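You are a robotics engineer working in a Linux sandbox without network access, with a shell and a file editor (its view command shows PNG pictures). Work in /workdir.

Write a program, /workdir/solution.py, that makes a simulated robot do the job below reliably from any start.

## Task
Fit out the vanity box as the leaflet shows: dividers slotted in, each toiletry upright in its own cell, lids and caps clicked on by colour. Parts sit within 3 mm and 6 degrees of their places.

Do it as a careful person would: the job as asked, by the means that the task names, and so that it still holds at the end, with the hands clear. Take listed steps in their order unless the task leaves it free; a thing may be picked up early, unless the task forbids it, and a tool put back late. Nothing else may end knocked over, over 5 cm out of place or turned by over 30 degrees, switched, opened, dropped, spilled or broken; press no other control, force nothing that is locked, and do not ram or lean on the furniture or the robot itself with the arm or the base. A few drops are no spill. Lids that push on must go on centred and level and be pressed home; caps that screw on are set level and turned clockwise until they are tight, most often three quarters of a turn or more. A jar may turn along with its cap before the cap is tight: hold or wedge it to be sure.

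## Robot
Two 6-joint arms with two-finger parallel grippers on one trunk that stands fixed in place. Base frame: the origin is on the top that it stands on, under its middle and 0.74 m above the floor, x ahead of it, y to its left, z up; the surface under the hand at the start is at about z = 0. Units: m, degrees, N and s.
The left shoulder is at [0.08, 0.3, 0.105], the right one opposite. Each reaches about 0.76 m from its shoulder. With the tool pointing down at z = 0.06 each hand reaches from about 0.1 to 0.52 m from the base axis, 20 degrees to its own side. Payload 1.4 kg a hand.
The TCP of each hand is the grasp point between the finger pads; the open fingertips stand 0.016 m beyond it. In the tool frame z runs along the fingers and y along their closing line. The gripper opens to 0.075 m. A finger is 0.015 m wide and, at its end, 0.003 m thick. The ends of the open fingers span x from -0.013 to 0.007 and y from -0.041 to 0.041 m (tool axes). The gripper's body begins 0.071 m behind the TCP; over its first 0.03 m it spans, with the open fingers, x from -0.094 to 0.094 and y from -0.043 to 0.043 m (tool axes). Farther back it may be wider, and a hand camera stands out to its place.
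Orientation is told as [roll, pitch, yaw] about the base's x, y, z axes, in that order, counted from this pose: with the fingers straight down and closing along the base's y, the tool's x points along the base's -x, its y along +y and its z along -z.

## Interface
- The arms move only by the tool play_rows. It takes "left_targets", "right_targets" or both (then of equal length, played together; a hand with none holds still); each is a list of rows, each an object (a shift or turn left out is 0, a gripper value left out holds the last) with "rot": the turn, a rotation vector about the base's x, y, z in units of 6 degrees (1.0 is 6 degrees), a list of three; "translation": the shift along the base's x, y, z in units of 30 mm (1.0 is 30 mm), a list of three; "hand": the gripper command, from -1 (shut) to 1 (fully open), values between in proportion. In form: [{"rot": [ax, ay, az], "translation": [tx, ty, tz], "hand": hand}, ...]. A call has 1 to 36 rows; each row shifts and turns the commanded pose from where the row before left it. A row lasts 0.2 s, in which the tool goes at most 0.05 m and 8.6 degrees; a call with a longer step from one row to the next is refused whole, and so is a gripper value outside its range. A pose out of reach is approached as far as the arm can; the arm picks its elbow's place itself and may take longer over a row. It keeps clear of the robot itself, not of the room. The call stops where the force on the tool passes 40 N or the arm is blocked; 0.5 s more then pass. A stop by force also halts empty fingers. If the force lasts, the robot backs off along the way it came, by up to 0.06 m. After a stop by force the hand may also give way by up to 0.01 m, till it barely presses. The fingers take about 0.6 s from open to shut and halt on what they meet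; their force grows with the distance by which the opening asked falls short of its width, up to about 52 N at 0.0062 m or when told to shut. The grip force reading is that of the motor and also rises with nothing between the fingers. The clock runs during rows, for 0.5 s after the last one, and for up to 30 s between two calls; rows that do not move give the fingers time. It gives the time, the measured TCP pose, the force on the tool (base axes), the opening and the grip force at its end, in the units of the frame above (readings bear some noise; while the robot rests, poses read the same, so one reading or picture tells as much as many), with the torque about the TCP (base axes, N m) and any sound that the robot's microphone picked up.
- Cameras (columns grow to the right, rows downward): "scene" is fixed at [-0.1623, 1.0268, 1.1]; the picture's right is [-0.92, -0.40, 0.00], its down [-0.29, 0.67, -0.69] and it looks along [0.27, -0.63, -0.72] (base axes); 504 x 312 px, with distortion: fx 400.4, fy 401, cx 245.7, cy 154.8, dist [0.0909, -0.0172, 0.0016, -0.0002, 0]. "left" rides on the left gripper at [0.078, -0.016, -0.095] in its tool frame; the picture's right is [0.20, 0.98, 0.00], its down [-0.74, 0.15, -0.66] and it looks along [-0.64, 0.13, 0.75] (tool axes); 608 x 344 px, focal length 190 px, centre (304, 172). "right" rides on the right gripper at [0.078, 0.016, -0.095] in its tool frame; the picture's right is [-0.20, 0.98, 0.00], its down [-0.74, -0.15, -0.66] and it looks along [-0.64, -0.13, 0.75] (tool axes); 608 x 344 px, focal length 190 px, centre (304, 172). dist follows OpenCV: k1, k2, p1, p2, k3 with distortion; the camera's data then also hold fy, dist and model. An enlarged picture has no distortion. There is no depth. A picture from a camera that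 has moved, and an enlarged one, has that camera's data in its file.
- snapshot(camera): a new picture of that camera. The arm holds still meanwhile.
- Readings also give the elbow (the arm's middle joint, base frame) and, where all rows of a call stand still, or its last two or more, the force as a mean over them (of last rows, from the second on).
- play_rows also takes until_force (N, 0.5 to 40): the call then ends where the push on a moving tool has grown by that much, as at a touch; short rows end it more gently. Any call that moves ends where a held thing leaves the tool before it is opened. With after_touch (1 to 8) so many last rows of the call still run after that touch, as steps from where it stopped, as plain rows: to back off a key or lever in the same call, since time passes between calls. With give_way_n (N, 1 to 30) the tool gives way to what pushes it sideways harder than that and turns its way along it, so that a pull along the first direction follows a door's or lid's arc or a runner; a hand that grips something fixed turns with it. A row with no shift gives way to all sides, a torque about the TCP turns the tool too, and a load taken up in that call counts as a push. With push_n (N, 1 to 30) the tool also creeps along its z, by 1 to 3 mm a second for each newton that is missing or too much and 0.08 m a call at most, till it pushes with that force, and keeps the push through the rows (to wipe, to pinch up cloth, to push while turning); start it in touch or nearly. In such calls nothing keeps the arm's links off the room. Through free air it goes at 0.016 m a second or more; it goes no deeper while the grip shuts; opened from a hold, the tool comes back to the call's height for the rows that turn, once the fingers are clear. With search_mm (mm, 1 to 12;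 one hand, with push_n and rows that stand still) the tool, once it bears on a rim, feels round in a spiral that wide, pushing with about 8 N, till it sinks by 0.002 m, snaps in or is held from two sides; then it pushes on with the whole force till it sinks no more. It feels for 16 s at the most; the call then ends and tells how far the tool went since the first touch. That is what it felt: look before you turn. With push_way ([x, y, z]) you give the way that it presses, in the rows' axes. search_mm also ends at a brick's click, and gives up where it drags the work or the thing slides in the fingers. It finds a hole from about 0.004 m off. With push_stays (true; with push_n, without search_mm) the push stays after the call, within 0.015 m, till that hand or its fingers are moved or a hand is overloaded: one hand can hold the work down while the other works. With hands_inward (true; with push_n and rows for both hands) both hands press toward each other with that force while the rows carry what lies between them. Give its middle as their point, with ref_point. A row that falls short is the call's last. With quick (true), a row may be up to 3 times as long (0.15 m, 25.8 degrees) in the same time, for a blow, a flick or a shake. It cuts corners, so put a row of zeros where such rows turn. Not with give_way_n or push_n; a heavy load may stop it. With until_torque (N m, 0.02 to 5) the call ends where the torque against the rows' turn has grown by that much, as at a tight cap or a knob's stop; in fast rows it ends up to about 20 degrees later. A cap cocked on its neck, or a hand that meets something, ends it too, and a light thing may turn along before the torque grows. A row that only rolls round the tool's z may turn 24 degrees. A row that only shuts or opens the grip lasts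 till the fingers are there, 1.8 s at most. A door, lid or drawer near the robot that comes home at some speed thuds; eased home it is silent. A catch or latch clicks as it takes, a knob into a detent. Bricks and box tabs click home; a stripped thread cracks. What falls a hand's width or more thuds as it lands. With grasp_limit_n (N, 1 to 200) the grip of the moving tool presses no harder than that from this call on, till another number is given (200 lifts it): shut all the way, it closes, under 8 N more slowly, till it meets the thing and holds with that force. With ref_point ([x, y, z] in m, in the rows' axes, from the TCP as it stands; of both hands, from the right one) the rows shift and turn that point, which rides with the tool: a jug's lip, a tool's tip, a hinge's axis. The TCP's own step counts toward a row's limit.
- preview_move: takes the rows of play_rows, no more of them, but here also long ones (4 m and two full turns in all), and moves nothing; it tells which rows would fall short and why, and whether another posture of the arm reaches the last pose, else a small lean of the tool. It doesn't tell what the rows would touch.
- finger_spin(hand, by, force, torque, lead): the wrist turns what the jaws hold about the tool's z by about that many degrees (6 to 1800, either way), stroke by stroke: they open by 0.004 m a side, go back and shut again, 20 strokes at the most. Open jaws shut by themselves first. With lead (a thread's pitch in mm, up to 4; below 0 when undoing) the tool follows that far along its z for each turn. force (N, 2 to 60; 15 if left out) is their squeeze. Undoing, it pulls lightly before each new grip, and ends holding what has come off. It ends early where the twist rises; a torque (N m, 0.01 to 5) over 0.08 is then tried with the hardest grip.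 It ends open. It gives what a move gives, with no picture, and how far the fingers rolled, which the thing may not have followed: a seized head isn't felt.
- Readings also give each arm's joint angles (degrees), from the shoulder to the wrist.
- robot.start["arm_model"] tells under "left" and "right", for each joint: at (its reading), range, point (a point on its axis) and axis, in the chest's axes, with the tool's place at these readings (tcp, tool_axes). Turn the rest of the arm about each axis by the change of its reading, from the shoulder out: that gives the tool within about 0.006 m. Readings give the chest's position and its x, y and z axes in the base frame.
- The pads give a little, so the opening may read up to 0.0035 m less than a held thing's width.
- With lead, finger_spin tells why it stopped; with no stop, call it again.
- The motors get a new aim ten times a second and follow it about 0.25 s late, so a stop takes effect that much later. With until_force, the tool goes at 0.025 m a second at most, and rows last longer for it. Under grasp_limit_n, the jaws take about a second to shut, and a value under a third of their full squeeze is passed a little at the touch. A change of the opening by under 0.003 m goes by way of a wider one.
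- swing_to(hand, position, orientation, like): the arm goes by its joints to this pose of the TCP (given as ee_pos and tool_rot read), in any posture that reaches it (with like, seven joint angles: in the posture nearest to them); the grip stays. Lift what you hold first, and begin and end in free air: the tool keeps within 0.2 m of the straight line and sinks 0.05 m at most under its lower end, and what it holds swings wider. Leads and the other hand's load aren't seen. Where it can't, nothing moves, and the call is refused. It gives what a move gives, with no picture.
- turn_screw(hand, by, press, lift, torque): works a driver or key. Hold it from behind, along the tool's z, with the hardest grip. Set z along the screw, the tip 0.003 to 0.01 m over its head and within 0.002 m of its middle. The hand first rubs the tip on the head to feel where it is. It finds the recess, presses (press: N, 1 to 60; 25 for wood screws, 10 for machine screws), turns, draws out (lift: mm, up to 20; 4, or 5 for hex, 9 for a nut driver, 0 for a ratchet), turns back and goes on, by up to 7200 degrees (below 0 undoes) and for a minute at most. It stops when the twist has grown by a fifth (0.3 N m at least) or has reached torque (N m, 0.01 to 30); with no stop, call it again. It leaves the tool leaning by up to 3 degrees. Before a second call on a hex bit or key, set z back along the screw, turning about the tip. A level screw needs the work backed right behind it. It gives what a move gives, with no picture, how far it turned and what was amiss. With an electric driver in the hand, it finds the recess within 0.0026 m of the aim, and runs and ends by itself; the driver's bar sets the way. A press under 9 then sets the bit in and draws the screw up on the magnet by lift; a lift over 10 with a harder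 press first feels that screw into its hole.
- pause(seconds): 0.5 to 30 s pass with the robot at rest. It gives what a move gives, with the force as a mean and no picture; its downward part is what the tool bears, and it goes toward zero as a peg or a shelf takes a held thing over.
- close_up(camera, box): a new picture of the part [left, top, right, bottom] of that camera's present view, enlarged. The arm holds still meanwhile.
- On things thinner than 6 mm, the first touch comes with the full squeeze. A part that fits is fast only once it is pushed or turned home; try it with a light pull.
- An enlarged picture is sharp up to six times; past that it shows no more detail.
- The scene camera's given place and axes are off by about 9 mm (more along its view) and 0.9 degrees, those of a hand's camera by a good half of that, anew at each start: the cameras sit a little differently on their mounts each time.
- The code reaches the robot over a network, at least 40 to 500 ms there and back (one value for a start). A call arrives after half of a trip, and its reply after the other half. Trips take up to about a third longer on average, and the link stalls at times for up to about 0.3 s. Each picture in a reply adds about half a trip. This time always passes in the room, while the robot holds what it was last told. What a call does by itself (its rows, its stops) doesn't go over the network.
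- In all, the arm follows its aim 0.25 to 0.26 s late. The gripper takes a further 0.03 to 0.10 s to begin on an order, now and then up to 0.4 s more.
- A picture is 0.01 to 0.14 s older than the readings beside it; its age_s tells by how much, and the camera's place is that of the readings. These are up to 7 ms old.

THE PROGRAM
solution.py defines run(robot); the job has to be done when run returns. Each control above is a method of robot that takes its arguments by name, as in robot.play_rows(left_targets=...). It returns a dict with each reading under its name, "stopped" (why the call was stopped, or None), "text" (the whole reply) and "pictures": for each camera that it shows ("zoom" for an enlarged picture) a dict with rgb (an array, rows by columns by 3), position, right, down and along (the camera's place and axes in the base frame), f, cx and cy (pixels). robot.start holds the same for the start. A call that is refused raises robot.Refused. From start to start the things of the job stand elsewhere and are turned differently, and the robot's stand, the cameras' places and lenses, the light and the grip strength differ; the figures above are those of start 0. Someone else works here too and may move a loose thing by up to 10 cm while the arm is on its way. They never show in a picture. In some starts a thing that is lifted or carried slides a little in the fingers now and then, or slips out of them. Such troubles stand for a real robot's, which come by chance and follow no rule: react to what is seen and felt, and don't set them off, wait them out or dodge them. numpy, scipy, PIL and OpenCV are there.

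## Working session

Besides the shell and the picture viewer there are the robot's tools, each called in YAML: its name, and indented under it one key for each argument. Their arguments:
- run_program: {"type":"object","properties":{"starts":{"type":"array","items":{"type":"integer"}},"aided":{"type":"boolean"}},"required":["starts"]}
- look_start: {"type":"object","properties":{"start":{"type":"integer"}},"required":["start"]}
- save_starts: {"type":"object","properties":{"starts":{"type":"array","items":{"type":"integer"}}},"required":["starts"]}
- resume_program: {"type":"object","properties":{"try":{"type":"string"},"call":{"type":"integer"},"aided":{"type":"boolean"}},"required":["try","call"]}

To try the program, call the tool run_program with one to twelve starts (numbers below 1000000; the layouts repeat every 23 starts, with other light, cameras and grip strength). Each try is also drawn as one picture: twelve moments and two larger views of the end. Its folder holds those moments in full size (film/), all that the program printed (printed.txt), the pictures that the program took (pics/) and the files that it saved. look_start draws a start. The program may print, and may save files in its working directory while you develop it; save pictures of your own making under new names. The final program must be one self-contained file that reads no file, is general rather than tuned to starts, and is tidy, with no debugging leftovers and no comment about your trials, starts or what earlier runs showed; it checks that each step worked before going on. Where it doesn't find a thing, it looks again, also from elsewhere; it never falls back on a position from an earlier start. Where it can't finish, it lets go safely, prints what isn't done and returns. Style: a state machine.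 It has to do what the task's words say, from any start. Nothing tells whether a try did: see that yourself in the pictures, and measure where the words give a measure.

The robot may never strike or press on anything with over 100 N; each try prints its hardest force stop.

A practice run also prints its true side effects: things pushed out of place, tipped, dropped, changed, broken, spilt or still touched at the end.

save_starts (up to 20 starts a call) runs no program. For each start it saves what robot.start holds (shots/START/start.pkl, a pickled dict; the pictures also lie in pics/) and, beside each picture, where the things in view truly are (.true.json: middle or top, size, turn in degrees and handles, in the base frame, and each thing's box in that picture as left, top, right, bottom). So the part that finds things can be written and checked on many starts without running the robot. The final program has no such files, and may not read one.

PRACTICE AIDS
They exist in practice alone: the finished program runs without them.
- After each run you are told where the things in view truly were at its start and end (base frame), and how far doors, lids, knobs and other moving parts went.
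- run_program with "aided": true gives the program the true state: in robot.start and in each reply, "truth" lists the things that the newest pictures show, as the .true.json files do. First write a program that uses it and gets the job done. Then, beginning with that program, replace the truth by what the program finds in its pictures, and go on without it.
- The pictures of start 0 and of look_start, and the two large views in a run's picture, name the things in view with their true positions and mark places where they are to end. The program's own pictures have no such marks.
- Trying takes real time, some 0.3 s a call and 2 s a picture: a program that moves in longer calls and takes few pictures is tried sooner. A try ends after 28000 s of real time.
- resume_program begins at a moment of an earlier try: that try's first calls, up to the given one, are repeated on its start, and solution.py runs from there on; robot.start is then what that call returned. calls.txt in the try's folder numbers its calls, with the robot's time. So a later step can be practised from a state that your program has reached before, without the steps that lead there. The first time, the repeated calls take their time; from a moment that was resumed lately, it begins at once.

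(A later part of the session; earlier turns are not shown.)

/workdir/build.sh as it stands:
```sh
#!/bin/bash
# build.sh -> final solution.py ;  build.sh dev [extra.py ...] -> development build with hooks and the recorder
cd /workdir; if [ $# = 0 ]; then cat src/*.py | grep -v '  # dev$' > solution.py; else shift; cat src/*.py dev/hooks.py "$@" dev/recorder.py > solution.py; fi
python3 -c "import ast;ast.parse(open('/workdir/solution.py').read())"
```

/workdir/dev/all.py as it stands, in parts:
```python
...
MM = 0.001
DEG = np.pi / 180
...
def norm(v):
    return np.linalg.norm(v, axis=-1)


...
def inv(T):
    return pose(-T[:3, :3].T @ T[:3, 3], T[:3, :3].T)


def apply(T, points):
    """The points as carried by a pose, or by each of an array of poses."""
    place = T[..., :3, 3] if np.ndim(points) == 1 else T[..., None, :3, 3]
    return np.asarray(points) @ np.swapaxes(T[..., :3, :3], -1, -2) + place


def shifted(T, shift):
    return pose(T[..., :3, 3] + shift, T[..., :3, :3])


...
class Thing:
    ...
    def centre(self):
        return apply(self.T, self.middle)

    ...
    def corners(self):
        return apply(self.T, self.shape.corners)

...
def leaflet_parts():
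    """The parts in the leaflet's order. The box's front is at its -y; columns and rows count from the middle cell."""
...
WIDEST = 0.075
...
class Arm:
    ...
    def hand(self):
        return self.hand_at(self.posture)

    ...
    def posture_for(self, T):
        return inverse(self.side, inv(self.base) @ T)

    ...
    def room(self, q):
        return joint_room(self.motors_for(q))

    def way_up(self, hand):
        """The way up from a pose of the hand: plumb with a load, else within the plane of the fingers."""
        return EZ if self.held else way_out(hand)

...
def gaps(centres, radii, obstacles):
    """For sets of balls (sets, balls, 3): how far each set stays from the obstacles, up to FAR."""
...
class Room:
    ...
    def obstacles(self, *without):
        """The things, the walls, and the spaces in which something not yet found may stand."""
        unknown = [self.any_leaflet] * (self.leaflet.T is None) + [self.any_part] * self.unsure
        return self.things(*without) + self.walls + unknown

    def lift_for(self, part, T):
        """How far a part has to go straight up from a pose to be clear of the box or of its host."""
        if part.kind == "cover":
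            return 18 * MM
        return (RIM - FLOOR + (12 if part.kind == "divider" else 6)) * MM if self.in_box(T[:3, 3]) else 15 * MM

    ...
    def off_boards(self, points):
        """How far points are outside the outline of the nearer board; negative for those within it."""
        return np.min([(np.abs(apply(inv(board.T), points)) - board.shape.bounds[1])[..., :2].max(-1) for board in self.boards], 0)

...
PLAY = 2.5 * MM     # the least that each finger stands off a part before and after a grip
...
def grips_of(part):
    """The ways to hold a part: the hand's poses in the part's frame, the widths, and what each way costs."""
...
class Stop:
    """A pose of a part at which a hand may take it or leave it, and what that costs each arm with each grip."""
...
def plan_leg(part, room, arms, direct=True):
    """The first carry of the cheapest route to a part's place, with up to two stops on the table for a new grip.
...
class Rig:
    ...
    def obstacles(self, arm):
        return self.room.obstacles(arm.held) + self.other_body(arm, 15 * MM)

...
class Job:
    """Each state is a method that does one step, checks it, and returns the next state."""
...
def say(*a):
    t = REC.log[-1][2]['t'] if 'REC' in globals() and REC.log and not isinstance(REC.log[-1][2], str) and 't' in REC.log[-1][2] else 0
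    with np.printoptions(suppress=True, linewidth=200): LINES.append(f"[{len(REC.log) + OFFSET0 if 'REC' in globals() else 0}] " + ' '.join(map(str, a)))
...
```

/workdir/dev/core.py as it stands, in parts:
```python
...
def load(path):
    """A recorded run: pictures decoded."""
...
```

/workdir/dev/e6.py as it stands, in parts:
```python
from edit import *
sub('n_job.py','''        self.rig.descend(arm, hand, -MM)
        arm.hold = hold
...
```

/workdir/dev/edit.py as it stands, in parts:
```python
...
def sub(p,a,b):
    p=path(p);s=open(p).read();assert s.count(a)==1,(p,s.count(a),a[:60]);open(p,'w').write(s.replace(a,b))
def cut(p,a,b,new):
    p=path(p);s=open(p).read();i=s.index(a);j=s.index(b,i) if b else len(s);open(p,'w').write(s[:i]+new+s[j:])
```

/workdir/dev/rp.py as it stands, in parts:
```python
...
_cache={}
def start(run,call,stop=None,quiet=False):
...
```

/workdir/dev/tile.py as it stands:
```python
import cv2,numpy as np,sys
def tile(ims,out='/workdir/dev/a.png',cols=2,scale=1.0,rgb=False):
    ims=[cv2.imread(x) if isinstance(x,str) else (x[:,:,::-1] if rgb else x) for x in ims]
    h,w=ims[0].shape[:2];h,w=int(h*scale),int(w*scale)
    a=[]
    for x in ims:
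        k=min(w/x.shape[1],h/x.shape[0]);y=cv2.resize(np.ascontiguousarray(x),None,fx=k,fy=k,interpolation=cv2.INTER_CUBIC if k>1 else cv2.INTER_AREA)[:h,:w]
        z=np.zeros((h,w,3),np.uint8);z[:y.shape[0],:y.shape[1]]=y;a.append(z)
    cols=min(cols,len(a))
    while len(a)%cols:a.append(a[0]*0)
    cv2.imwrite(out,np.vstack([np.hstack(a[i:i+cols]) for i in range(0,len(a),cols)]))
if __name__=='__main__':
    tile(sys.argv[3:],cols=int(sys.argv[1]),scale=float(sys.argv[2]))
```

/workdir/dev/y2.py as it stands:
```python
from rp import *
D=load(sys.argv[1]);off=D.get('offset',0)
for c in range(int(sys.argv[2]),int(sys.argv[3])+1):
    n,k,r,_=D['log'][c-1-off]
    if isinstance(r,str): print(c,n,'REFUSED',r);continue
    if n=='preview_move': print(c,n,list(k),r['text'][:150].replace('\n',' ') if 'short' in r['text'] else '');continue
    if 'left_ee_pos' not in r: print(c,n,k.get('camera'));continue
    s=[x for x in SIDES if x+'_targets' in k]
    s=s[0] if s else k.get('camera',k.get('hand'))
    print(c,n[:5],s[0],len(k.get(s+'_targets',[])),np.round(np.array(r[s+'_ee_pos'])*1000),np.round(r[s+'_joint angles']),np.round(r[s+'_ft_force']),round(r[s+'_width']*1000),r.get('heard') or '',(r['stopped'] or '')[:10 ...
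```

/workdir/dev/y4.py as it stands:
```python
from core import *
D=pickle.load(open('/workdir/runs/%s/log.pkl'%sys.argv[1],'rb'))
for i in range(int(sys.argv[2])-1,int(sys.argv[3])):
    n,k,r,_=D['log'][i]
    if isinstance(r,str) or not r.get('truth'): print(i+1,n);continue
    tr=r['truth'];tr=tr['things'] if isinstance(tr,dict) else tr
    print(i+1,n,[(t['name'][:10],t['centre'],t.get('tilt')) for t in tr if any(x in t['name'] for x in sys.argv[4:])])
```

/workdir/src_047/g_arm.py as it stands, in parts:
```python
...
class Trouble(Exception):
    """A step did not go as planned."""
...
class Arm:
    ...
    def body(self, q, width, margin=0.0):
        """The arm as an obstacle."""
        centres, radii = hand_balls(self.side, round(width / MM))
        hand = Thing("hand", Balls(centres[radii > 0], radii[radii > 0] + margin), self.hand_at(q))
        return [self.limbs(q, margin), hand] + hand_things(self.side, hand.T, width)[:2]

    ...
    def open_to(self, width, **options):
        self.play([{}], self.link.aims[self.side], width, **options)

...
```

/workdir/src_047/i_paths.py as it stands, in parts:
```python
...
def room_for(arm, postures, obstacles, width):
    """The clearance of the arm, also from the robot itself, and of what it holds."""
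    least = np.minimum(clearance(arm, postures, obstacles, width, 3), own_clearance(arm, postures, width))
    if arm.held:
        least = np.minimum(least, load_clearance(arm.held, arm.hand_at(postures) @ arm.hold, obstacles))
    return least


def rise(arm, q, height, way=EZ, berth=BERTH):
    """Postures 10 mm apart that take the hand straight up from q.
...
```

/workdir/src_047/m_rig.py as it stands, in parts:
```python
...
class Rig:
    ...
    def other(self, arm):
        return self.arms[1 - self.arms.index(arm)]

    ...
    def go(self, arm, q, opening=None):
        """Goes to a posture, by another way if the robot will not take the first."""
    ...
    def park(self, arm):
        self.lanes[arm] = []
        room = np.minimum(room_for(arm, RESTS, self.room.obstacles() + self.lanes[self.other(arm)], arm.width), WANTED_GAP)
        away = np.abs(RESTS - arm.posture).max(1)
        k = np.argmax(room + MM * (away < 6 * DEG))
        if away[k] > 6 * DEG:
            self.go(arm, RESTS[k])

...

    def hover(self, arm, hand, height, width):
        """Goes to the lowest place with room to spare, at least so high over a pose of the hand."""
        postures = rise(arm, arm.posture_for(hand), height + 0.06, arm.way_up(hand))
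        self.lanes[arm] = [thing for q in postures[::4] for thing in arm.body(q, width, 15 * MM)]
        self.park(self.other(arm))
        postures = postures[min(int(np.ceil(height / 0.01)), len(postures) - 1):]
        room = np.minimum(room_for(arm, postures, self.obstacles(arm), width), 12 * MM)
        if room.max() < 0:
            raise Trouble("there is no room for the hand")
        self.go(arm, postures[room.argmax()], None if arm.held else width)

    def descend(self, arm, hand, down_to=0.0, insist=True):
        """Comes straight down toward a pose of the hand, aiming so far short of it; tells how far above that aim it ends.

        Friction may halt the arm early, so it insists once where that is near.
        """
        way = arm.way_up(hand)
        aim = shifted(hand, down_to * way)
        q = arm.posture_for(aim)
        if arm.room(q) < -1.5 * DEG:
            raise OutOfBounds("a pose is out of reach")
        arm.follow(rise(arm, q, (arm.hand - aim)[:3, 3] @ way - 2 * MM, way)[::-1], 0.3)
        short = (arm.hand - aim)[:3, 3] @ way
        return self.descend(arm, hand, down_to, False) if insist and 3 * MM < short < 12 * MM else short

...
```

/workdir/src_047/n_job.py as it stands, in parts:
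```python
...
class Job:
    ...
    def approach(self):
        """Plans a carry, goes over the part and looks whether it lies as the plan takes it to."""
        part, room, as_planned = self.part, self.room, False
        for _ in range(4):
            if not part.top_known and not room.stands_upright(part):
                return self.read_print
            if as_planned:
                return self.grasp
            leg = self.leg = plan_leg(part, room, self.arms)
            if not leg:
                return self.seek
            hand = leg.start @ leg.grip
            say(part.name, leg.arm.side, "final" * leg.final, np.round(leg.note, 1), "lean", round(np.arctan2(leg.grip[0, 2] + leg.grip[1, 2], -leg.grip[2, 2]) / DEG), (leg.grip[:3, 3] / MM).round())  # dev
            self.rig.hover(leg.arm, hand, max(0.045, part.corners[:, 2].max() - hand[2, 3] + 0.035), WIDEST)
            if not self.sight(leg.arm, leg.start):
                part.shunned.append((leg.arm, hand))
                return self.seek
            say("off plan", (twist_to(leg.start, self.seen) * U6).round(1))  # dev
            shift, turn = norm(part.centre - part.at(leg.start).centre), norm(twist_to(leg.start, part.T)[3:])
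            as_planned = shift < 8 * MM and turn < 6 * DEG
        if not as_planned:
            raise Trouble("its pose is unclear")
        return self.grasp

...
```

```bash
cd /workdir/dev; python3 y4.py 047_start126 236 300 rose\ water\ b oil\ b talc | grep "\[(" | cut -c1-220; python3 y2.py 047_start126 256 270;  python3 y4.py 047_start126 480 520 rose\ water\ b vanity | grep "\[(" | cut -c1-220; awk -F'[][]' '$2>=484 && $2<=516' ../runs/047_start126/say.txt | grep -v register| cut -c1-200
```

```text
236 play_rows [('rose water', [0.393, 0.47, 0.05], 0), ('hair oil b', [0.395, 0.304, 0.055], 0), ('talc tin', [0.323, 0.178, 0.051], 45)]
237 close_up [('rose water', [0.393, 0.47, 0.05], 0), ('hair oil b', [0.395, 0.304, 0.055], 0), ('talc tin', [0.323, 0.178, 0.051], 45)]
238 close_up [('rose water', [0.393, 0.47, 0.05], 0), ('hair oil b', [0.395, 0.304, 0.055], 0), ('talc tin', [0.323, 0.178, 0.051], 45)]
239 close_up [('rose water', [0.393, 0.47, 0.05], 0), ('hair oil b', [0.395, 0.304, 0.055], 0), ('talc tin', [0.323, 0.178, 0.051], 45)]
240 close_up [('rose water', [0.393, 0.47, 0.05], 0), ('hair oil b', [0.395, 0.304, 0.055], 0), ('talc tin', [0.323, 0.178, 0.051], 45)]
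241 preview_move [('rose water', [0.393, 0.47, 0.05], 0), ('hair oil b', [0.395, 0.304, 0.055], 0), ('talc tin', [0.323, 0.178, 0.051], 45)]
242 play_rows [('rose water', [0.393, 0.47, 0.05], 0), ('hair oil b', [0.395, 0.304, 0.055], 0), ('talc tin', [0.323, 0.178, 0.051], 45)]
243 preview_move [('rose water', [0.393, 0.47, 0.05], 0), ('hair oil b', [0.395, 0.304, 0.055], 0), ('talc tin', [0.323, 0.178, 0.051], 45)]
244 play_rows [('rose water', [0.393, 0.47, 0.05], 0), ('hair oil b', [0.395, 0.304, 0.055], 0), ('talc tin', [0.323, 0.178, 0.051], 45)]
245 close_up [('rose water', [0.393, 0.47, 0.05], 0), ('hair oil b', [0.395, 0.304, 0.055], 0), ('talc tin', [0.323, 0.178, 0.051], 45)]
246 play_rows [('rose water', [0.393, 0.47, 0.05], 0), ('hair oil b', [0.395, 0.304, 0.055], 0), ('talc tin', [0.323, 0.178, 0.051], 45)]
247 preview_move [('rose water', [0.393, 0.47, 0.05], 0), ('hair oil b', [0.395, 0.304, 0.055], 0), ('talc tin', [0.323, 0.178, 0.051], 45)]
248 play_rows [('rose water', [0.393, 0.47, 0.05], 0), ('hair oil b', [0.395, 0.304, 0.055], 0), ('talc tin', [0.323, 0.178, 0.051], 45)]
249 play_rows [('rose water', [0.393, 0.47, 0.05], 0), ('hair oil b', [0.395, 0.304, 0.055], 0), ('talc tin', [0.323, 0.178, 0.051], 45)]
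250 play_rows [('rose water', [0.393, 0.47, 0.05], 0), ('hair oil b', [0.395, 0.304, 0.055], 0), ('talc tin', [0.323, 0.178, 0.051], 45)]
251 play_rows [('rose water', [0.393, 0.47, 0.05], 0), ('hair oil b', [0.395, 0.304, 0.055], 0), ('talc tin', [0.323, 0.178, 0.051], 45)]
252 play_rows [('rose water', [0.393, 0.47, 0.05], 0), ('hair oil b', [0.395, 0.304, 0.055], 0), ('talc tin', [0.323, 0.178, 0.051], 45)]
253 play_rows [('rose water', [0.393, 0.47, 0.05], 0), ('hair oil b', [0.395, 0.304, 0.055], 0), ('talc tin', [0.323, 0.178, 0.051], 45)]
254 preview_move [('rose water', [0.393, 0.47, 0.05], 0), ('hair oil b', [0.395, 0.304, 0.055], 0), ('talc tin', [0.323, 0.178, 0.051], 45)]
255 play_rows [('rose water', [0.393, 0.47, 0.05], 0), ('hair oil b', [0.395, 0.304, 0.055], 0), ('talc tin', [0.323, 0.178, 0.051], 45)]
256 preview_move [('rose water', [0.393, 0.47, 0.05], 0), ('hair oil b', [0.395, 0.304, 0.055], 0), ('talc tin', [0.323, 0.178, 0.051], 45)]
257 play_rows [('rose water', [0.393, 0.47, 0.05], 0), ('hair oil b', [0.395, 0.304, 0.055], 0), ('talc tin', [0.323, 0.178, 0.051], 45)]
258 play_rows [('rose water', [0.393, 0.47, 0.05], 0), ('hair oil b', [0.395, 0.304, 0.055], 0), ('talc tin', [0.323, 0.178, 0.051], 45)]
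259 preview_move [('rose water', [0.393, 0.47, 0.05], 0), ('hair oil b', [0.395, 0.304, 0.055], 0), ('talc tin', [0.323, 0.178, 0.051], 45)]
260 play_rows [('rose water', [0.393, 0.47, 0.05], 0), ('hair oil b', [0.395, 0.304, 0.055], 0), ('talc tin', [0.323, 0.178, 0.051], 45)]
261 close_up [('rose water', [0.393, 0.47, 0.05], 0), ('hair oil b', [0.395, 0.304, 0.055], 0), ('talc tin', [0.323, 0.178, 0.051], 45)]
262 close_up [('rose water', [0.393, 0.47, 0.05], 0), ('hair oil b', [0.395, 0.304, 0.055], 0), ('talc tin', [0.323, 0.178, 0.051], 45)]
263 preview_move [('rose water', [0.393, 0.47, 0.05], 0), ('hair oil b', [0.395, 0.304, 0.055], 0), ('talc tin', [0.323, 0.178, 0.051], 45)]
264 play_rows [('rose water', [0.394, 0.473, 0.05], 0), ('hair oil b', [0.395, 0.308, 0.055], 0), ('talc tin', [0.321, 0.181, 0.05], 48)]
265 play_rows [('rose water', [0.394, 0.473, 0.05], 0), ('hair oil b', [0.395, 0.308, 0.055], 0), ('talc tin', [0.32, 0.181, 0.05], 48)]
266 play_rows [('rose water', [0.394, 0.473, 0.05], 0), ('hair oil b', [0.395, 0.308, 0.055], 0), ('talc tin', [0.32, 0.181, 0.05], 48)]
267 play_rows [('rose water', [0.394, 0.473, 0.05], 0), ('hair oil b', [0.395, 0.308, 0.055], 0), ('talc tin', [0.32, 0.181, 0.05], 48)]
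268 play_rows [('rose water', [0.394, 0.473, 0.05], 0), ('hair oil b', [0.395, 0.308, 0.055], 0), ('talc tin', [0.32, 0.181, 0.05], 48)]
269 play_rows [('rose water', [0.394, 0.473, 0.05], 0), ('hair oil b', [0.395, 0.308, 0.055], 0), ('talc tin', [0.32, 0.181, 0.05], 48)]
270 play_rows [('rose water', [0.394, 0.473, 0.05], 0), ('hair oil b', [0.395, 0.308, 0.055], 0), ('talc tin', [0.32, 0.181, 0.05], 48)]
271 close_up [('rose water', [0.394, 0.473, 0.05], 0), ('hair oil b', [0.395, 0.308, 0.055], 0), ('talc tin', [0.32, 0.181, 0.05], 48)]
272 close_up [('rose water', [0.394, 0.473, 0.05], 0), ('hair oil b', [0.395, 0.308, 0.055], 0), ('talc tin', [0.32, 0.181, 0.05], 48)]
273 play_rows [('rose water', [0.394, 0.473, 0.05], 0), ('hair oil b', [0.395, 0.308, 0.055], 0), ('talc tin', [0.32, 0.181, 0.05], 48)]
274 play_rows [('rose water', [0.394, 0.473, 0.05], 0), ('hair oil b', [0.395, 0.308, 0.055], 0), ('talc tin', [0.32, 0.181, 0.05], 48)]
275 play_rows [('rose water', [0.394, 0.473, 0.05], 0), ('hair oil b', [0.395, 0.308, 0.055], 0), ('talc tin', [0.32, 0.181, 0.05], 48)]
276 play_rows [('rose water', [0.394, 0.473, 0.05], 0), ('hair oil b', [0.395, 0.308, 0.055], 0), ('talc tin', [0.32, 0.181, 0.05], 48)]
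277 play_rows [('rose water', [0.394, 0.473, 0.05], 0), ('hair oil b', [0.395, 0.308, 0.055], 0), ('talc tin', [0.32, 0.181, 0.05], 48)]
278 play_rows [('rose water', [0.394, 0.473, 0.05], 0), ('hair oil b', [0.395, 0.308, 0.055], 0), ('talc tin', [0.32, 0.181, 0.05], 48)]
279 play_rows [('rose water', [0.394, 0.473, 0.05], 0), ('hair oil b', [0.395, 0.308, 0.055], 0), ('talc tin', [0.32, 0.181, 0.05], 48)]
280 play_rows [('rose water', [0.394, 0.473, 0.05], 0), ('hair oil b', [0.395, 0.308, 0.055], 0), ('talc tin', [0.32, 0.181, 0.05], 48)]
281 preview_move [('rose water', [0.394, 0.473, 0.05], 0), ('hair oil b', [0.395, 0.308, 0.055], 0), ('talc tin', [0.32, 0.181, 0.05], 48)]
282 play_rows [('rose water', [0.394, 0.473, 0.05], 0), ('hair oil b', [0.395, 0.308, 0.055], 0), ('talc tin', [0.32, 0.181, 0.05], 48)]
283 close_up [('rose water', [0.394, 0.473, 0.05], 0), ('hair oil b', [0.395, 0.308, 0.055], 0), ('talc tin', [0.32, 0.181, 0.05], 48)]
284 play_rows [('rose water', [0.394, 0.473, 0.05], 0), ('hair oil b', [0.395, 0.308, 0.055], 0), ('talc tin', [0.32, 0.181, 0.05], 48)]
285 close_up [('rose water', [0.394, 0.473, 0.05], 0), ('hair oil b', [0.395, 0.308, 0.055], 0), ('talc tin', [0.32, 0.181, 0.05], 48)]
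286 preview_move [('rose water', [0.394, 0.473, 0.05], 0), ('hair oil b', [0.395, 0.308, 0.055], 0), ('talc tin', [0.32, 0.181, 0.05], 48)]
287 play_rows [('rose water', [0.394, 0.473, 0.05], 0), ('hair oil b', [0.395, 0.308, 0.055], 0), ('talc tin', [0.32, 0.181, 0.05], 48)]
288 play_rows [('rose water', [0.394, 0.473, 0.05], 0), ('hair oil b', [0.395, 0.308, 0.055], 0), ('talc tin', [0.32, 0.181, 0.05], 48)]
289 close_up [('rose water', [0.394, 0.473, 0.05], 0), ('hair oil b', [0.395, 0.308, 0.055], 0), ('talc tin', [0.32, 0.181, 0.05], 48)]
290 play_rows [('rose water', [0.394, 0.473, 0.05], 0), ('hair oil b', [0.395, 0.308, 0.055], 0), ('talc tin', [0.32, 0.181, 0.05], 48)]
291 play_rows [('rose water', [0.394, 0.473, 0.05], 0), ('hair oil b', [0.395, 0.308, 0.055], 0), ('talc tin', [0.32, 0.181, 0.05], 48)]
292 preview_move [('rose water', [0.394, 0.473, 0.05], 0), ('hair oil b', [0.395, 0.308, 0.055], 0), ('talc tin', [0.32, 0.181, 0.05], 48)]
293 play_rows [('rose water', [0.394, 0.473, 0.05], 0), ('hair oil b', [0.395, 0.308, 0.055], 0), ('talc tin', [0.32, 0.181, 0.05], 48)]
294 play_rows [('rose water', [0.394, 0.473, 0.05], 0), ('hair oil b', [0.395, 0.308, 0.055], 0), ('talc tin', [0.32, 0.181, 0.05], 48)]
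295 close_up [('rose water', [0.394, 0.473, 0.05], 0), ('hair oil b', [0.395, 0.308, 0.055], 0), ('talc tin', [0.32, 0.181, 0.05], 48)]
296 close_up [('rose water', [0.394, 0.473, 0.05], 0), ('hair oil b', [0.395, 0.308, 0.055], 0), ('talc tin', [0.32, 0.181, 0.05], 48)]
297 close_up [('rose water', [0.394, 0.473, 0.05], 0), ('hair oil b', [0.395, 0.308, 0.055], 0), ('talc tin', [0.32, 0.181, 0.05], 48)]
298 close_up [('rose water', [0.394, 0.473, 0.05], 0), ('hair oil b', [0.395, 0.308, 0.055], 0), ('talc tin', [0.32, 0.181, 0.05], 48)]
299 preview_move [('rose water', [0.394, 0.473, 0.05], 0), ('hair oil b', [0.395, 0.308, 0.055], 0), ('talc tin', [0.32, 0.181, 0.05], 48)]
300 play_rows [('rose water', [0.394, 0.473, 0.05], 0), ('hair oil b', [0.395, 0.308, 0.055], 0), ('talc tin', [0.32, 0.181, 0.05], 48)]
256 preview_move ['left_targets'] 
257 play_ l 36 [336.  56. 159.] [ 46.  26.   0.  64.  86.  89. -48.] [-6.  7. -5.] 4  
258 play_ l 3 [338.  54. 142.] [ 46.  28.   0.  66.  85.  89. -48.] [1. 0. 1.] 4  
259 preview_move ['right_targets'] 
260 play_ r 28 [232.   9. 182.] [ 66. -26.   0. 165. -48. 116.  71.] [-0. -0.  3.] 5  
261 close_up left
262 close_up right
263 preview_move ['left_targets'] 
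264 play_ l 9 [334.  52.  88.] [ 47.  27.   0.  79.  73.  90. -48.] [ 1. -1.  3.] 4  
265 play_ l 2 [335.  53.  83.] [ 46.  29.   0.  78.  73.  89. -48.] [-4.  3. -2.] 4  
266 play_ l 1 [336.  52.  83.] [ 46.  29.   0.  78.  73.  89. -48.] [-7.  7. -4.] 4  
267 play_ l 1 [336.  52.  83.] [ 46.  29.   0.  78.  73.  88. -48.] [-5.  4. -1.] 4  
268 play_ l 1 [336.  51.  83.] [ 46.  29.   0.  78.  73.  88. -49.] [-2.  2. -1.] 4  
269 play_ l 1 [333.  55.  80.] [ 46.  29.   0.  78.  74.  88. -49.] [-5.  5. -2.] 4  
270 play_ l 1 [336.  52.  83.] [ 46.  30.   0.  77.  75.  88. -49.] [-7.  7. -4.] 4  
480 play_rows [('vanity box', [0.366, 0.055, 0.023], 0), ('rose water', [0.426, -0.005, 0.052], 0)]
481 play_rows [('vanity box', [0.366, 0.055, 0.023], 0), ('rose water', [0.426, -0.005, 0.052], 0)]
482 play_rows [('vanity box', [0.366, 0.055, 0.023], 0), ('rose water', [0.426, -0.005, 0.052], 0)]
483 play_rows [('vanity box', [0.366, 0.055, 0.023], 0), ('rose water', [0.426, -0.005, 0.052], 0)]
484 preview_move [('vanity box', [0.366, 0.055, 0.023], 0), ('rose water', [0.426, -0.005, 0.052], 0)]
485 play_rows [('vanity box', [0.366, 0.055, 0.023], 0), ('rose water', [0.426, -0.005, 0.052], 0)]
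486 preview_move [('vanity box', [0.366, 0.055, 0.023], 0), ('rose water', [0.426, -0.005, 0.052], 0)]
487 play_rows [('vanity box', [0.366, 0.055, 0.023], 0), ('rose water', [0.426, -0.005, 0.052], 0)]
488 preview_move [('vanity box', [0.366, 0.055, 0.023], 0), ('rose water', [0.426, -0.005, 0.052], 0)]
489 play_rows [('vanity box', [0.366, 0.055, 0.023], 0), ('rose water', [0.426, -0.005, 0.052], 0)]
490 close_up [('vanity box', [0.366, 0.055, 0.023], 0), ('rose water', [0.426, -0.005, 0.052], 0)]
491 close_up [('vanity box', [0.366, 0.055, 0.023], 0), ('rose water', [0.426, -0.005, 0.052], 0)]
492 close_up [('vanity box', [0.366, 0.055, 0.023], 0), ('rose water', [0.426, -0.005, 0.052], 0)]
493 close_up [('vanity box', [0.366, 0.055, 0.023], 0), ('rose water', [0.426, -0.005, 0.052], 0)]
494 preview_move [('vanity box', [0.366, 0.055, 0.023], 0), ('rose water', [0.426, -0.005, 0.052], 0)]
495 play_rows [('vanity box', [0.366, 0.055, 0.023], 0), ('rose water', [0.426, -0.005, 0.052], 0)]
496 play_rows [('vanity box', [0.366, 0.055, 0.023], 0), ('rose water', [0.426, -0.005, 0.052], 0)]
497 play_rows [('vanity box', [0.366, 0.055, 0.023], 0), ('rose water', [0.426, -0.005, 0.052], 0)]
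498 close_up [('vanity box', [0.366, 0.055, 0.023], 0), ('rose water', [0.426, -0.005, 0.052], 0)]
499 close_up [('vanity box', [0.366, 0.055, 0.023], 0), ('rose water', [0.426, -0.005, 0.052], 0)]
500 close_up [('vanity box', [0.366, 0.055, 0.023], 0), ('rose water', [0.426, -0.005, 0.052], 0)]
501 close_up [('vanity box', [0.366, 0.055, 0.023], 0), ('rose water', [0.426, -0.005, 0.052], 0)]
502 play_rows [('vanity box', [0.366, 0.055, 0.023], 0), ('rose water', [0.426, -0.005, 0.052], 0)]
503 play_rows [('vanity box', [0.366, 0.055, 0.023], 0), ('rose water', [0.426, -0.005, 0.052], 0)]
504 play_rows [('vanity box', [0.366, 0.055, 0.023], 0), ('rose water', [0.426, -0.005, 0.052], 0)]
505 play_rows [('vanity box', [0.366, 0.055, 0.023], 0), ('rose water', [0.426, -0.005, 0.052], 0)]
506 play_rows [('vanity box', [0.366, 0.055, 0.023], 0), ('rose water', [0.426, -0.005, 0.052], 0)]
507 play_rows [('vanity box', [0.366, 0.055, 0.023], 0), ('rose water', [0.426, -0.005, 0.052], 0)]
508 play_rows [('vanity box', [0.366, 0.055, 0.023], 0), ('rose water', [0.426, -0.005, 0.052], 1)]
509 play_rows [('vanity box', [0.366, 0.055, 0.023], 0), ('rose water', [0.425, -0.006, 0.052], 0)]
510 preview_move [('vanity box', [0.366, 0.055, 0.023], 0), ('rose water', [0.425, -0.006, 0.052], 0)]
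511 play_rows [('vanity box', [0.366, 0.055, 0.023], 0), ('rose water', [0.425, -0.006, 0.052], 0)]
512 play_rows [('vanity box', [0.366, 0.055, 0.023], 0), ('rose water', [0.425, -0.006, 0.052], 0)]
513 close_up [('vanity box', [0.366, 0.055, 0.023], 0), ('rose water', [0.425, -0.006, 0.052], 0)]
514 close_up [('vanity box', [0.366, 0.055, 0.023], 0), ('rose water', [0.425, -0.006, 0.052], 0)]
515 close_up [('vanity box', [0.366, 0.055, 0.023], 0), ('rose water', [0.425, -0.006, 0.052], 0)]
516 close_up [('vanity box', [0.366, 0.055, 0.023], 0), ('rose water', [0.425, -0.006, 0.052], 0)]
517 preview_move [('vanity box', [0.366, 0.055, 0.023], 0), ('rose water', [0.425, -0.006, 0.052], 0)]
518 play_rows [('vanity box', [0.366, 0.055, 0.023], 0), ('rose water', [0.425, -0.006, 0.052], 0)]
519 preview_move [('vanity box', [0.366, 0.055, 0.023], 0), ('rose water', [0.425, -0.006, 0.052], 0)]
520 play_rows [('vanity box', [0.366, 0.055, 0.023], 0), ('rose water', [0.425, -0.006, 0.052], 0)]
[485] == carry t=663
[487] == put_on t=670
[493] held ['0.79/788', '0.64/1102'] [-0.   0.  -1.1  0.1  0.1  0.2]
[497] line up 16 [ 0.4  0.1 -0.1  0.1 -0.3 -0.1]
[501] held ['0.79/695', '0.63/862'] [ 0.2  0.1  0.  -0.1  0.6 -0.1]
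[501] host [-0.5 -0.6  0.5 -0.3  0.3  0. ]
[503] line up 13 [-0.2 -0.1 -0.2  0.4 -0.3  0.1]
[504] line up 9 [-0.1  0.3  0.7  0.5 -0.3 -0. ]
[505] seated -0.9 [-0.9  0.1 -0.9  0.   0.1  0. ]
[506] press 5 [-0.4 -1.  -1.7 -0.5  0.3  0. ] [-2.1, -2.1, 5.1] False
[507] press 9 [-0.7 -1.6 -4.1 -0.8  0.6  0. ] [-6.9, -4.5, 6.4] True
[507] == release t=685
[511] == check t=690
[516] inspect ['0.81/1402']
[516] check True [-1.1 -1.5 -0.1 -0.1 -0.1  0. ] TRUE [ 1.9  1.9 -4. ]
[516] == choose t=691
[516] == approach t=691
[516] cotton bud tub right final [5.4 0.9 1.4] lean 25 [-5.  0. 58.]
```

```bash
cd /workdir/dev; grep -n "^def clearance" -A48 ../src/i_paths.py | cut -d- -f2- | cut -c1-150; cat > m6.py <<'E'
from rp import *
import rp,core
for run,c in (('047_start129',506),('047_start129',535)):
    job,state=start(run,c,quiet=True);room=job.room;part=job.part;rig=job.rig
    if c==535: part.shunned=[]
    leg=plan_leg(part,room,job.arms);arm=leg.arm;hand=leg.start@leg.grip
    print(state.__name__,part.name,part.T[:3,3],'right',room.right,leg.note,'unsure',room.unsure)
    h=max(0.045,part.corners[:,2].max()-hand[2,3]+0.035)
    P=rise(arm,arm.posture_for(hand),h+0.06,arm.way_up(hand))[5:]
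    print(np.round(P[0]/DEG),len(P))
    for t in rig.obstacles(arm):
        r=room_for(arm,P,[t],WIDEST)
        if r.max()<0.012: print('  ',t.name,np.round(r*1000))
    print('none',np.round(room_for(arm,P,[room.box],WIDEST)*1000),'narrow',np.round(room_for(arm,P,rig.obstacles(arm),0.045)*1000))
E
python3 m6.py 2>&1 | tail -30
```

```text
39:def clearance(arm, postures, obstacles, width, thinning=1):
    """How far the arm stays from the obstacles and the table in each posture, up to FAR.

    The links and the bulk of the hand count as larger than they are, the fingers do not.
    """
    centres, radii = hand_balls(arm.side, round(width / MM))
    keep = (radii > 0) | (np.arange(len(radii)) // 2 % thinning == 0)
    hand = apply(arm.hand_at(postures), centres[keep])
    links = apply(arm.base, link_balls(arm.side, postures))
    balls, sizes = np.concatenate([hand, links[:, 3:]], 1), np.r_[radii[keep], LINK_RADII[3:] + 4 * MM]
    return np.minimum(gaps(balls, sizes, obstacles), (balls[..., 2] - sizes).min(1))


def own_clearance(arm, postures, width):
    """How far the hand and forearm stay from the rest of the robot: as the robot reckons by its motors, and in truth."""
    (centres, radii), angles = hand_balls(arm.side, round(width / MM)), np.concatenate([arm.motors_for(postures), postures])
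    keep = (radii > 0) | (np.arange(len(radii)) % 13 < 2)
    hand, links = apply(forward(arm.side, angles), centres[keep]), link_balls(arm.side, angles)
    balls, sizes = np.concatenate([hand, links[:, 9:]], 1), np.r_[radii[keep], LINK_RADII[9:] - 7 * MM]
    least = np.minimum((segment_distance(hand, links[:, :1], links[:, 6:7]) - radii[keep]).min(1),
                       segment_distance(hand[:, -1], links[:, 7], links[:, 12])) - 0.045
    near = balls[..., 0].min(1) < 0.22
    for a, b, radius in KEEP_OUT:
        least[near] = np.minimum(least[near], (segment_distance(balls[near], a, b) - sizes).min(1) - radius)
    return np.minimum(least[:len(postures)], least[len(postures):] + 6 * MM)


def load_clearance(thing, poses, obstacles):
    """How far a thing stays from the obstacles and the table at each pose."""
    points = apply(poses, np.vstack([thing.shape.skin[0][:110], thing.shape.corners[::1 + len(thing.shape.corners) // 50]]))
    return np.minimum(gaps(points, np.zeros(points.shape[1]), obstacles), points[..., 2].min(1))


def room_for(arm, postures, obstacles, width):
    """The clearance of the arm, also from the robot itself, and of what it holds."""
    least = np.minimum(clearance(arm, postures, obstacles, width, 3), own_clearance(arm, postures, width))
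    if arm.held:
        least = np.minimum(least, load_clearance(arm.held, arm.hand_at(postures) @ arm.hold, obstacles))
    return least


def rise(arm, q, height, way=EZ, berth=BERTH):
    """Postures 10 mm apart that take the hand straight up from q.

    Only as far as the arm needs that, the hand leans outward, or slides within the plane of its fingers to give the
    robot's body a berth.
    """
    T, postures = arm.hand_at(q), [q]
    wrist = apply(T, -TCP_FROM_WRIST) - shoulder_axis(arm.side)
approach rose water cap [ 0.36  -0.711  0.001] right -0.7915914620758909 (np.float64(5.876585795749853), np.float64(2.130290915404159), np.float64(1.2861328845872924)) unsure False
[-53.  48.  51.  63.  94.   9.] 6
   wall [-3. -3. -3. -3. -2. -0.]
none [50. 50. 50. 50. 50. 50.] narrow [4. 4. 4. 4. 5. 6.]
approach rose water cap [ 0.386 -0.75   0.001] right -0.7915914620758909 (np.float64(7.8834723160495095), np.float64(3.198395400343853), np.float64(1.2861328845872924)) unsure False
[-56.  33.  86.  16.  80. -13.] 6
   wall [-8. -7. -7. -7. -7. -6.]
none [50. 50. 50. 50. 50. 50.] narrow [4. 4. 4. 5. 5. 5.]
```

```bash
cd /workdir/dev; cat > e2.py <<'E'
from edit import *
cut('m_rig.py','    def hover(self','    def descend(self','''    def hover(self, arm, hand, height, *widths):
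        """Goes to the lowest place with room to spare, at least so high over a pose of the hand.

        Empty fingers take the first of some openings for which there is room.
        """
        postures = rise(arm, arm.posture_for(hand), height + 0.06, arm.way_up(hand))
        self.lanes[arm] = [thing for q in postures[::4] for thing in arm.body(q, widths[0], 15 * MM)]
        self.park(self.other(arm))
        postures = postures[min(int(np.ceil(height / 0.01)), len(postures) - 1):]
        room = np.minimum([room_for(arm, postures, self.obstacles(arm), width) for width in widths], 12 * MM)
        k = np.minimum(room.max(1), 3 * MM).argmax()
        if room[k].max() < 0:
            raise Trouble("there is no room for the hand")
        if k and arm.width > widths[k]:
            arm.open_to(widths[k])
        self.go(arm, postures[room[k].argmax()], None if arm.held else widths[k])

''')
sub('n_job.py','''            self.rig.hover(leg.arm, hand, max(0.045, part.corners[:, 2].max() - hand[2, 3] + 0.035), WIDEST)
''','''            height = max(0.045, part.corners[:, 2].max() - hand[2, 3] + 0.035)
            self.rig.hover(leg.arm, hand, height, *np.linspace(WIDEST, leg.width + 2 * PLAY, 3))
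''')
E
python3 e2.py; cat > y6.py <<'E'
"""y6.py RUN A B name: the truth of a thing, where it changes."""
from core import *
D=pickle.load(open('/workdir/runs/%s/log.pkl'%sys.argv[1],'rb'));last=None
for i in range(int(sys.argv[2])-1,min(int(sys.argv[3]),len(D['log']))):
    n,k,r,_=D['log'][i]
    if isinstance(r,str) or not r.get('truth'): continue
    tr=r['truth'];tr=tr['things'] if isinstance(tr,dict) else tr
    now=[(t['centre'],t.get('tilt')) for t in tr if sys.argv[4] in t['name']]
    if now and now!=last: print(i+1,n,now);last=now
E
python3 y6.py 047_start133 1 1000 'cold cream lid' | head -12; awk -F'[][]' '$2>=885 && $2<=935' ../runs/047_start133/say.txt | grep -vE "register|line up|== (carry|release|choose)" | cut -c1-200 | head -30; python3 y6.py 047_start129 500 560 'rose water cap' | head -5; grep -n "def open_to" -A16 ../src/g_arm.py
```

```text
9 snapshot [([0.171, 0.139, 0.007], 0)]
[885] == check t=1622
[890] inspect ['0.61/2955']
[890] check True [-0.6 -0.4  0.3  0.1 -0.2 -0. ] TRUE [0.3 0.3 0.5]
[890] == approach t=1623
[890] cold cream lid left final [6.1 2.  2. ] lean 0 [ 0.  0. 18.]
[896] recognise ['0.85/1010/1.07/t0', '0.85/1008/1.10/t0', '0.62/1132/1.07/t180', '0.62/1140/1.14/t180', '0.85/1012/1.08/t0', '0.90/1000/1.07/t0', '0.90/1008/1.10/t0', '0.68/1138/1.03/t180', '0.67/113
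[896] off plan [ 2.4  0.1  1.2  0.3 -0.9  0. ]
[896] == grasp t=1644
[901] grasp miss [-0.3 -0.1 -0.3  0.5  0.   0.1] opening 65
[902] width -47.0
[902] TROUBLE the grip is amiss
[902] == recover t=1654
[905] == resume t=1659
[905] == approach t=1659
[905] cold cream lid left final [7.2 2.4 2. ] lean 0 [ 0.  0. 18.]
[908] recognise ['0.01/952/-0.74/t3', '0.01/178/-0.00/t0', '0.03/662/-0.07/t14', '0.01/135/-0.11/t87', '0.06/892/-0.74/t0', '0.06/212/-0.01/t0', '0.08/815/-0.12/t0', '0.06/182/-0.18/t90']
[908] == seek t=1665
[919] found cold cream lid [1.98 1.97 0.6 ]
[919] == approach t=1692
[919] cold cream lid left final [6.2 2.1 2. ] lean 0 [ 0.  0. 18.]
[924] recognise ['0.88/945/1.02/t0', '0.88/952/1.03/t0', '0.63/1078/1.07/t180', '0.62/1078/1.02/t180', '0.38/1110/1.06/t13', '0.93/945/1.03/t0', '0.93/955/1.03/t0', '0.67/1080/1.07/t180', '0.67/1082/0
[924] off plan [-0.9  1.3  1.1 -0.4  0.9  0. ]
[924] == grasp t=1703
[931] grasp miss [ 0.1 -0.1  0.8  0.3  0.5 -0.1] opening 65
[932] width -1.5
500 preview_move [([0.366, -0.694, 0.01], 0)]
514 play_rows [([0.395, -0.739, 0.01], 0)]
545 play_rows [([0.395, -0.74, 0.01], 0)]
547 play_rows [([0.394, -0.739, 0.028], 0)]
549 play_rows [([0.406, -0.225, 0.125], 1)]
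317:    def open_to(self, width, **options):
318-        self.play([{}], self.link.aims[self.side], width, **options)
319-
320-    # -- seeing
321-
322-    def look(self, points=None):
323-        """A picture from the hand's camera, enlarged round the points if there are any."""
324-        T, box = self.hand @ self.mount, None
325-        if points is not None:
326-            uv = np.clip(project(apply(inv(T), points), self.focal, self.centre), 0, self.size)
327-            half = min(0.5, max(0.1, ((np.ptp(uv, axis=0) / 2 + 12) / self.size).max())) * self.size
328-            middle = np.clip((uv.min(0) + uv.max(0)) / 2, half, self.size - half)
329-            if half[0] < 0.45 * self.size[0]:
330-                box = [int(x) for x in np.r_[middle - half, middle + half]]
331-        if box:
332-            picture = self.link.call("close_up", camera=self.side, box=box)["pictures"]["zoom"]
333-        else:
```

```bash
cd /workdir/dev; cat > m7.py <<'E'
"""Jumps of things that no hand holds."""
from core import *
parts=leaflet_parts();names=[p.name for p in parts];n_runs=0
for path in sorted(glob.glob('/workdir/runs/0[234]*_start*')):
    try: D=pickle.load(open(path+'/log.pkl','rb'));S={c:pickle.loads(s) for c,s in D['states'].items()}
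    except Exception: continue
    if D.get('offset') or len(D['log'])<700 or not any(not isinstance(e[2],str) and e[2].get('truth') for e in D['log'][:20]): continue
    n_runs+=1;keys=sorted(S);last={}
    for i,(n,k,r,_) in enumerate(D['log']):
        if isinstance(r,str) or not r.get('truth'): continue
        tr=r['truth'];tr=tr['things'] if isinstance(tr,dict) else tr
        s=S[max(c for c in keys if c<=i)]
        for t in tr:
            nm=t['name'];c=np.array(t['centre'])
            if 'divider' in nm or nm not in names+['vanity box']: continue
            if nm in last and i-last[nm][1]<4 and norm((c-last[nm][0])[:2])>0.02 and abs(c[2]-last[nm][0][2])<0.009 and s['state'] in('approach','grasp','survey','calibrate','seek') and all(a['held'] is None for a in s['arms']) and c[2]<0.065 and t.get('tilt')==last[nm][2]:
                others=[(norm((np.array(o['centre'])-c)[:2]),o['name']) for o in tr if o is not t]
                print(path[-12:],i+1,s['state'],nm,last[nm][0],'->',c,round(norm(c-last[nm][0])*1000),'nearest',round(min(others)[0]*1000),min(others)[1][:8],'wall',round((c[1]-s['right'])*1000),round((s['back']-c[0])*1000))
            last[nm]=(c,i,t.get('tilt'))
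print(n_runs)
E
python3 m7.py | cut -c1-190 | tail -40
```

```text
/024_start48 554 approach cotton bud tub [ 0.382 -0.14   0.048] -> [ 0.419 -0.22   0.048] 88 nearest 63 balm pot wall 264 321
/024_start50 728 approach balm pot [ 0.365 -0.332  0.028] -> [ 0.282 -0.373  0.028] 93 nearest 212 face cla wall 106 448
/026_start54 790 approach balm pot [ 0.093 -0.019  0.028] -> [ 0.139 -0.098  0.028] 91 nearest 237 long div wall 482 591
/031_start63 312 approach rose water bottle [0.47  0.368 0.05 ] -> [0.419 0.405 0.05 ] 63 nearest 248 hair oil wall 884 301
/031_start64 698 approach henna carton [ 0.33  -0.384  0.038] -> [ 0.281 -0.359  0.038] 55 nearest 172 face cla wall 125 444
/037_start75 739 approach face clay pot [ 0.102 -0.505  0.028] -> [ 0.038 -0.549  0.028] 78 nearest 501 cold cre wall 122 692
/037_start76 722 approach cold cream pot [ 0.104 -0.082  0.028] -> [ 0.146 -0.052  0.028] 52 nearest 166 talc tin wall 477 599
/038_start82 583 approach sandal soap carton [ 0.431 -0.357  0.041] -> [ 0.37  -0.378  0.041] 65 nearest 224 cold cre wall 301 355
/044_start86 738 approach cold cream pot [0.139 0.063 0.028] -> [ 0.112 -0.021  0.028] 88 nearest 194 rose wat wall 458 608
/044_start89 432 approach henna carton [ 0.305 -0.065  0.046] -> [ 0.231 -0.078  0.046] 75 nearest 107 hair oil wall 399 494
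045_start116 624 approach henna carton [ 0.377 -0.226  0.046] -> [ 0.306 -0.281  0.046] 90 nearest 208 talc tin wall 344 374
047_start129 514 grasp rose water cap [ 0.366 -0.694  0.01 ] -> [ 0.395 -0.739  0.01 ] 54 nearest 120 cold cre wall 53 330
68
```

```bash
cd /workdir/dev; cat > m8.py <<'E'
from rp import *
import rp,core,re,collections,time
runs={}
for f in sorted(glob.glob('/workdir/runs/0[34]*_start*/log.pkl')):
    run=f.split('/')[-2]
    if run[:3] in('037','038','044','045','047'): runs[int(run.split('start')[1])%23]=run
rng=np.random.default_rng(0);N=bad=0;t0=time.time()
for lay in sorted(runs)[int(sys.argv[1])::2]:
    run=runs[lay];rp._cache.clear();D=rp._cache[run]=load(run);done=set()
    for c in sorted(D['states']):
        S=pickle.loads(D['states'][c])
        if S['state']!='grasp' or S['part'] in done or S['part']<4: continue
        done.add(S['part'])
        job,state=start(run,c,quiet=True);room=job.room;part=job.part;grips_of.cache_clear();grips=grips_of(part);T0=part.T
        if part.T[2,2]<0.98: continue
        n=0
        for k in range(30):
            a=rng.uniform(0,6.283);part.T=shifted(T0,rng.uniform(.05,.1)*np.array([np.cos(a),np.sin(a),0]))
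            e=room.off_boards(part.centre)
            if (e<0)!=(T0[2,3]>.004) or abs(e)<part.size[0]/2: continue
            g=gaps(part.corners[None],np.zeros(len(part.corners)),room.obstacles(part,*room.boards))[0]
            if g<0.01 or part.centre[0]<0.0: continue
            N+=1;n+=1;cost=Stop(part,part.T,room,job.arms,grips).cost.min()
            if cost==np.inf:
                bad+=1;near=min(room.obstacles(part),key=lambda t:gaps(part.corners[None]+[0,0,.012],np.zeros(len(part.corners)),[t])[0])
                print(lay,run,c,part.name,part.T[:3,3],'gap',round(g*1000),near.name,'edge',round(e*1000),flush=True)
            if n==2: break
    if time.time()-t0>400: break
print(N,bad)
E
(timeout 560 python3 m8.py 0 > m8a.txt 2>&1 &) ; timeout 560 python3 m8.py 1 > m8b.txt 2>&1; sleep 20; cat m8a.txt m8b.txt
```

```text
4 045_start96 403 talc tin [0.68  0.387 0.   ] gap 31 leaflet edge 182
14 047_start129 290 rose water bottle [0.66  0.101 0.   ] gap 12 leaflet edge 161
14 047_start129 661 henna carton [ 0.607 -0.365  0.   ] gap 12 leaflet edge 106
13 047_start128 287 rose water bottle [0.635 0.208 0.   ] gap 41 leaflet edge 137
13 047_start128 601 henna carton [ 0.658 -0.351  0.   ] gap 24 face clay pot edge 165
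258 2
```

```bash
cd /workdir/dev; cat m8a.txt | tail -4; python3 y6.py 047_start129 280 345 'rose water b' | head; python3 y2.py 047_start129 297 304; awk -F'[][]' '$2>=283 && $2<=330' ../runs/047_start129/say.txt | grep -vE "register|line up|== (release|choose)" | cut -c1-160 | head -30;  awk -F'[][]' '$2>=325 && $2<=375' ../runs/047_start130/say.txt | grep -vE "register|line up|== (release|choose)" | cut -c1-160 | head -30
```

```text
4 045_start96 403 talc tin [0.68  0.387 0.   ] gap 31 leaflet edge 182
14 047_start129 290 rose water bottle [0.66  0.101 0.   ] gap 12 leaflet edge 161
14 047_start129 661 henna carton [ 0.607 -0.365  0.   ] gap 12 leaflet edge 106
290 3
290 close_up [([0.644, 0.18, 0.042], 0)]
298 play_rows [([0.645, 0.181, 0.042], 0)]
300 play_rows [([0.643, 0.182, 0.062], 0)]
302 play_rows [([0.456, 0.214, 0.029], 90)]
325 play_rows [([0.456, 0.215, 0.029], 90)]
327 play_rows [([0.458, 0.214, 0.051], 90)]
329 play_rows [([0.093, 0.096, 0.059], 1)]
332 play_rows [([0.093, 0.095, 0.046], 1)]
333 play_rows [([0.092, 0.096, 0.042], 0)]
334 play_rows [([0.091, 0.095, 0.042], 1)]
297 play_ l 1 [642. 187.  32.] [  9.  49.   0.  62.  28.  80. -11.] [ 2. -0.  0.] 61  
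298 play_ l 1 [642. 187.  32.] [  9.  49.   0.  62.  28.  80. -11.] [-2.  0.  2.] 42  
299 preview_move ['left_targets'] 
300 play_ l 5 [641. 186.  53.] [  9.  48.   0.  59.  32.  80. -11.] [10. -1. -2.] 42  
301 preview_move ['left_targets'] 
302 play_ l 34 [417. 224. 242.] [  9.  -9.   0.  96.  47.  80. -12.] [ 1. -0.  2.] 0 thud stopped in row 11 (left hand): the held thing left the tool; the commanded pose is now the measured 
303 play_ l 1 [417. 224. 242.] [  9.  -9.   0.  96.  47.  80. -12.] [ 3. -2.  3.] 0  
304 preview_move ['left_targets'] 
[285] inspect ['0.75/1562']
[285] check True [-0.3  0.1  0.   0.  -0.   0.1] TRUE [-0.4 -0.3 -0. ]
[285] == approach t=419
[285] rose water bottle left  [10.6  2.1  1.5] lean 45 [-8.  0. 38.]
[290] recognise ['0.78/858/0.30/t0', '0.77/860/0.31/t0', '0.44/855/0.18/t1', '0.46/320/0.27/t89', '0.37/998/-0.03/t175', '0.82/865/0.34/t0', '0.82/860/0.33/t0',
[290] off plan [ 2.3 -0.6  0.2 -0.5  1.6 -0. ]
[290] == grasp t=438
[297] grasp miss [2.  1.7 2.3 0.7 0.5 0.3] opening 61
[298] width -1.0
[300] == carry t=450
[302] TROUBLE stopped in row 11 (left hand): the held thing left the tool; the commanded pose is now the measured one
[302] == recover t=453
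[303] == resume t=454
[303] == seek t=454
[316] found rose water bottle [1.27 0.6 ]
[316] == approach t=481
[316] rose water bottle left  [11.7  2.5  1.5] lean -45 [ 8.  0. 55.]
[319] recognise ['0.61/1133/0.50/t89', '0.62/1119/0.47/t89', '0.18/415/0.08/t14', '0.65/1114/0.45/t89', '0.67/1131/0.47/t89', '0.19/362/-0.09/t0']
[319] off plan [-1.5 -1.   0.7 -0.2 -0.9 -0.2]
[319] == grasp t=492
[324] grasp miss [-0.2  0.3 -2.   0.1  0.3  0.5] opening 61
[325] width -1.0
[327] == carry t=502
[329] == set_down t=509
[330] held ['0.68/1018'] [-0.4 -0.5 -0.3  0.5 -0.5  0.5]
[329] recognise ['0.91/678/0.61/t86', '0.89/685/0.72/t86', '0.90/678/0.69/t87', '0.87/705/0.66/t89', '0.88/705/0.65/t90', '0.88/705/0.67/t90']
[329] off plan [ 4.5  1.5  1.1  0.2  2.8 -1.4]
[329] == grasp t=441
[333] grasp miss [ 0.3  0.   0.6  0.3 -0.4  0.3] opening 61
[334] width -1.2
[336] == carry t=449
[341] == stand_in t=465
[348] held ['0.63/1540'] [ 1.2 -0.  -0.9 -0.1  3.6  0.1]
[348] TROUBLE as it is held, there is no room for the fingers
[348] == recover t=470
[351] == resume t=474
[351] == replan t=474
[351] == carry t=474
[355] == stand_in t=482
[362] held ['0.59/1915'] [ 0.   0.2 -0.8 -0.2 -0.   0.5]
```

```bash
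cd /workdir; cat > dev/xb.py <<'E'
ATTEMPTS, TROUBLES = 7, 16
_carry = Job.carry
def carry(self):
    part, leg, arm = self.part, self.leg, self.leg.arm
    if not hasattr(self, 'victims'):
        self.dice = np.random.default_rng(int(abs(self.room.box.T[0, 3]) * 1e6))
        self.victims = [self.room.parts[k] for k in (self.dice.choice([5, 6, 7, 8, 9, 10, 11]), self.dice.choice([12, 13, 14, 14, 15, 16, 17]))]
    if leg.final and part in self.victims:
        self.victims.remove(part)
        for _ in range(12):
            spot = apply(self.room.box.T, np.r_[self.dice.uniform(-0.08, 0.08, 2), 0])
            hand = shifted(leg.end @ inv(arm.hold), np.r_[(spot - leg.end[:3, 3])[:2], 0])
            if arm.room(arm.posture_for(hand)) < 3 * DEG: continue
            try: self.rig.hover(arm, hand, self.room.lift_for(part, leg.end) + 8 * MM, arm.width)
            except Trouble: continue
            say('DROP', part.name, apply(inv(self.room.box.T), part.T[:3, 3]).round(3))
            arm.open_to(leg.width + 0.012)
            raise Trouble('test drop')
    return _carry(self)
Job.carry = carry
E
./build.sh dev dev/xb.py; rm -rf src_048; cp -r src src_048
```

```text
(no output)
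```

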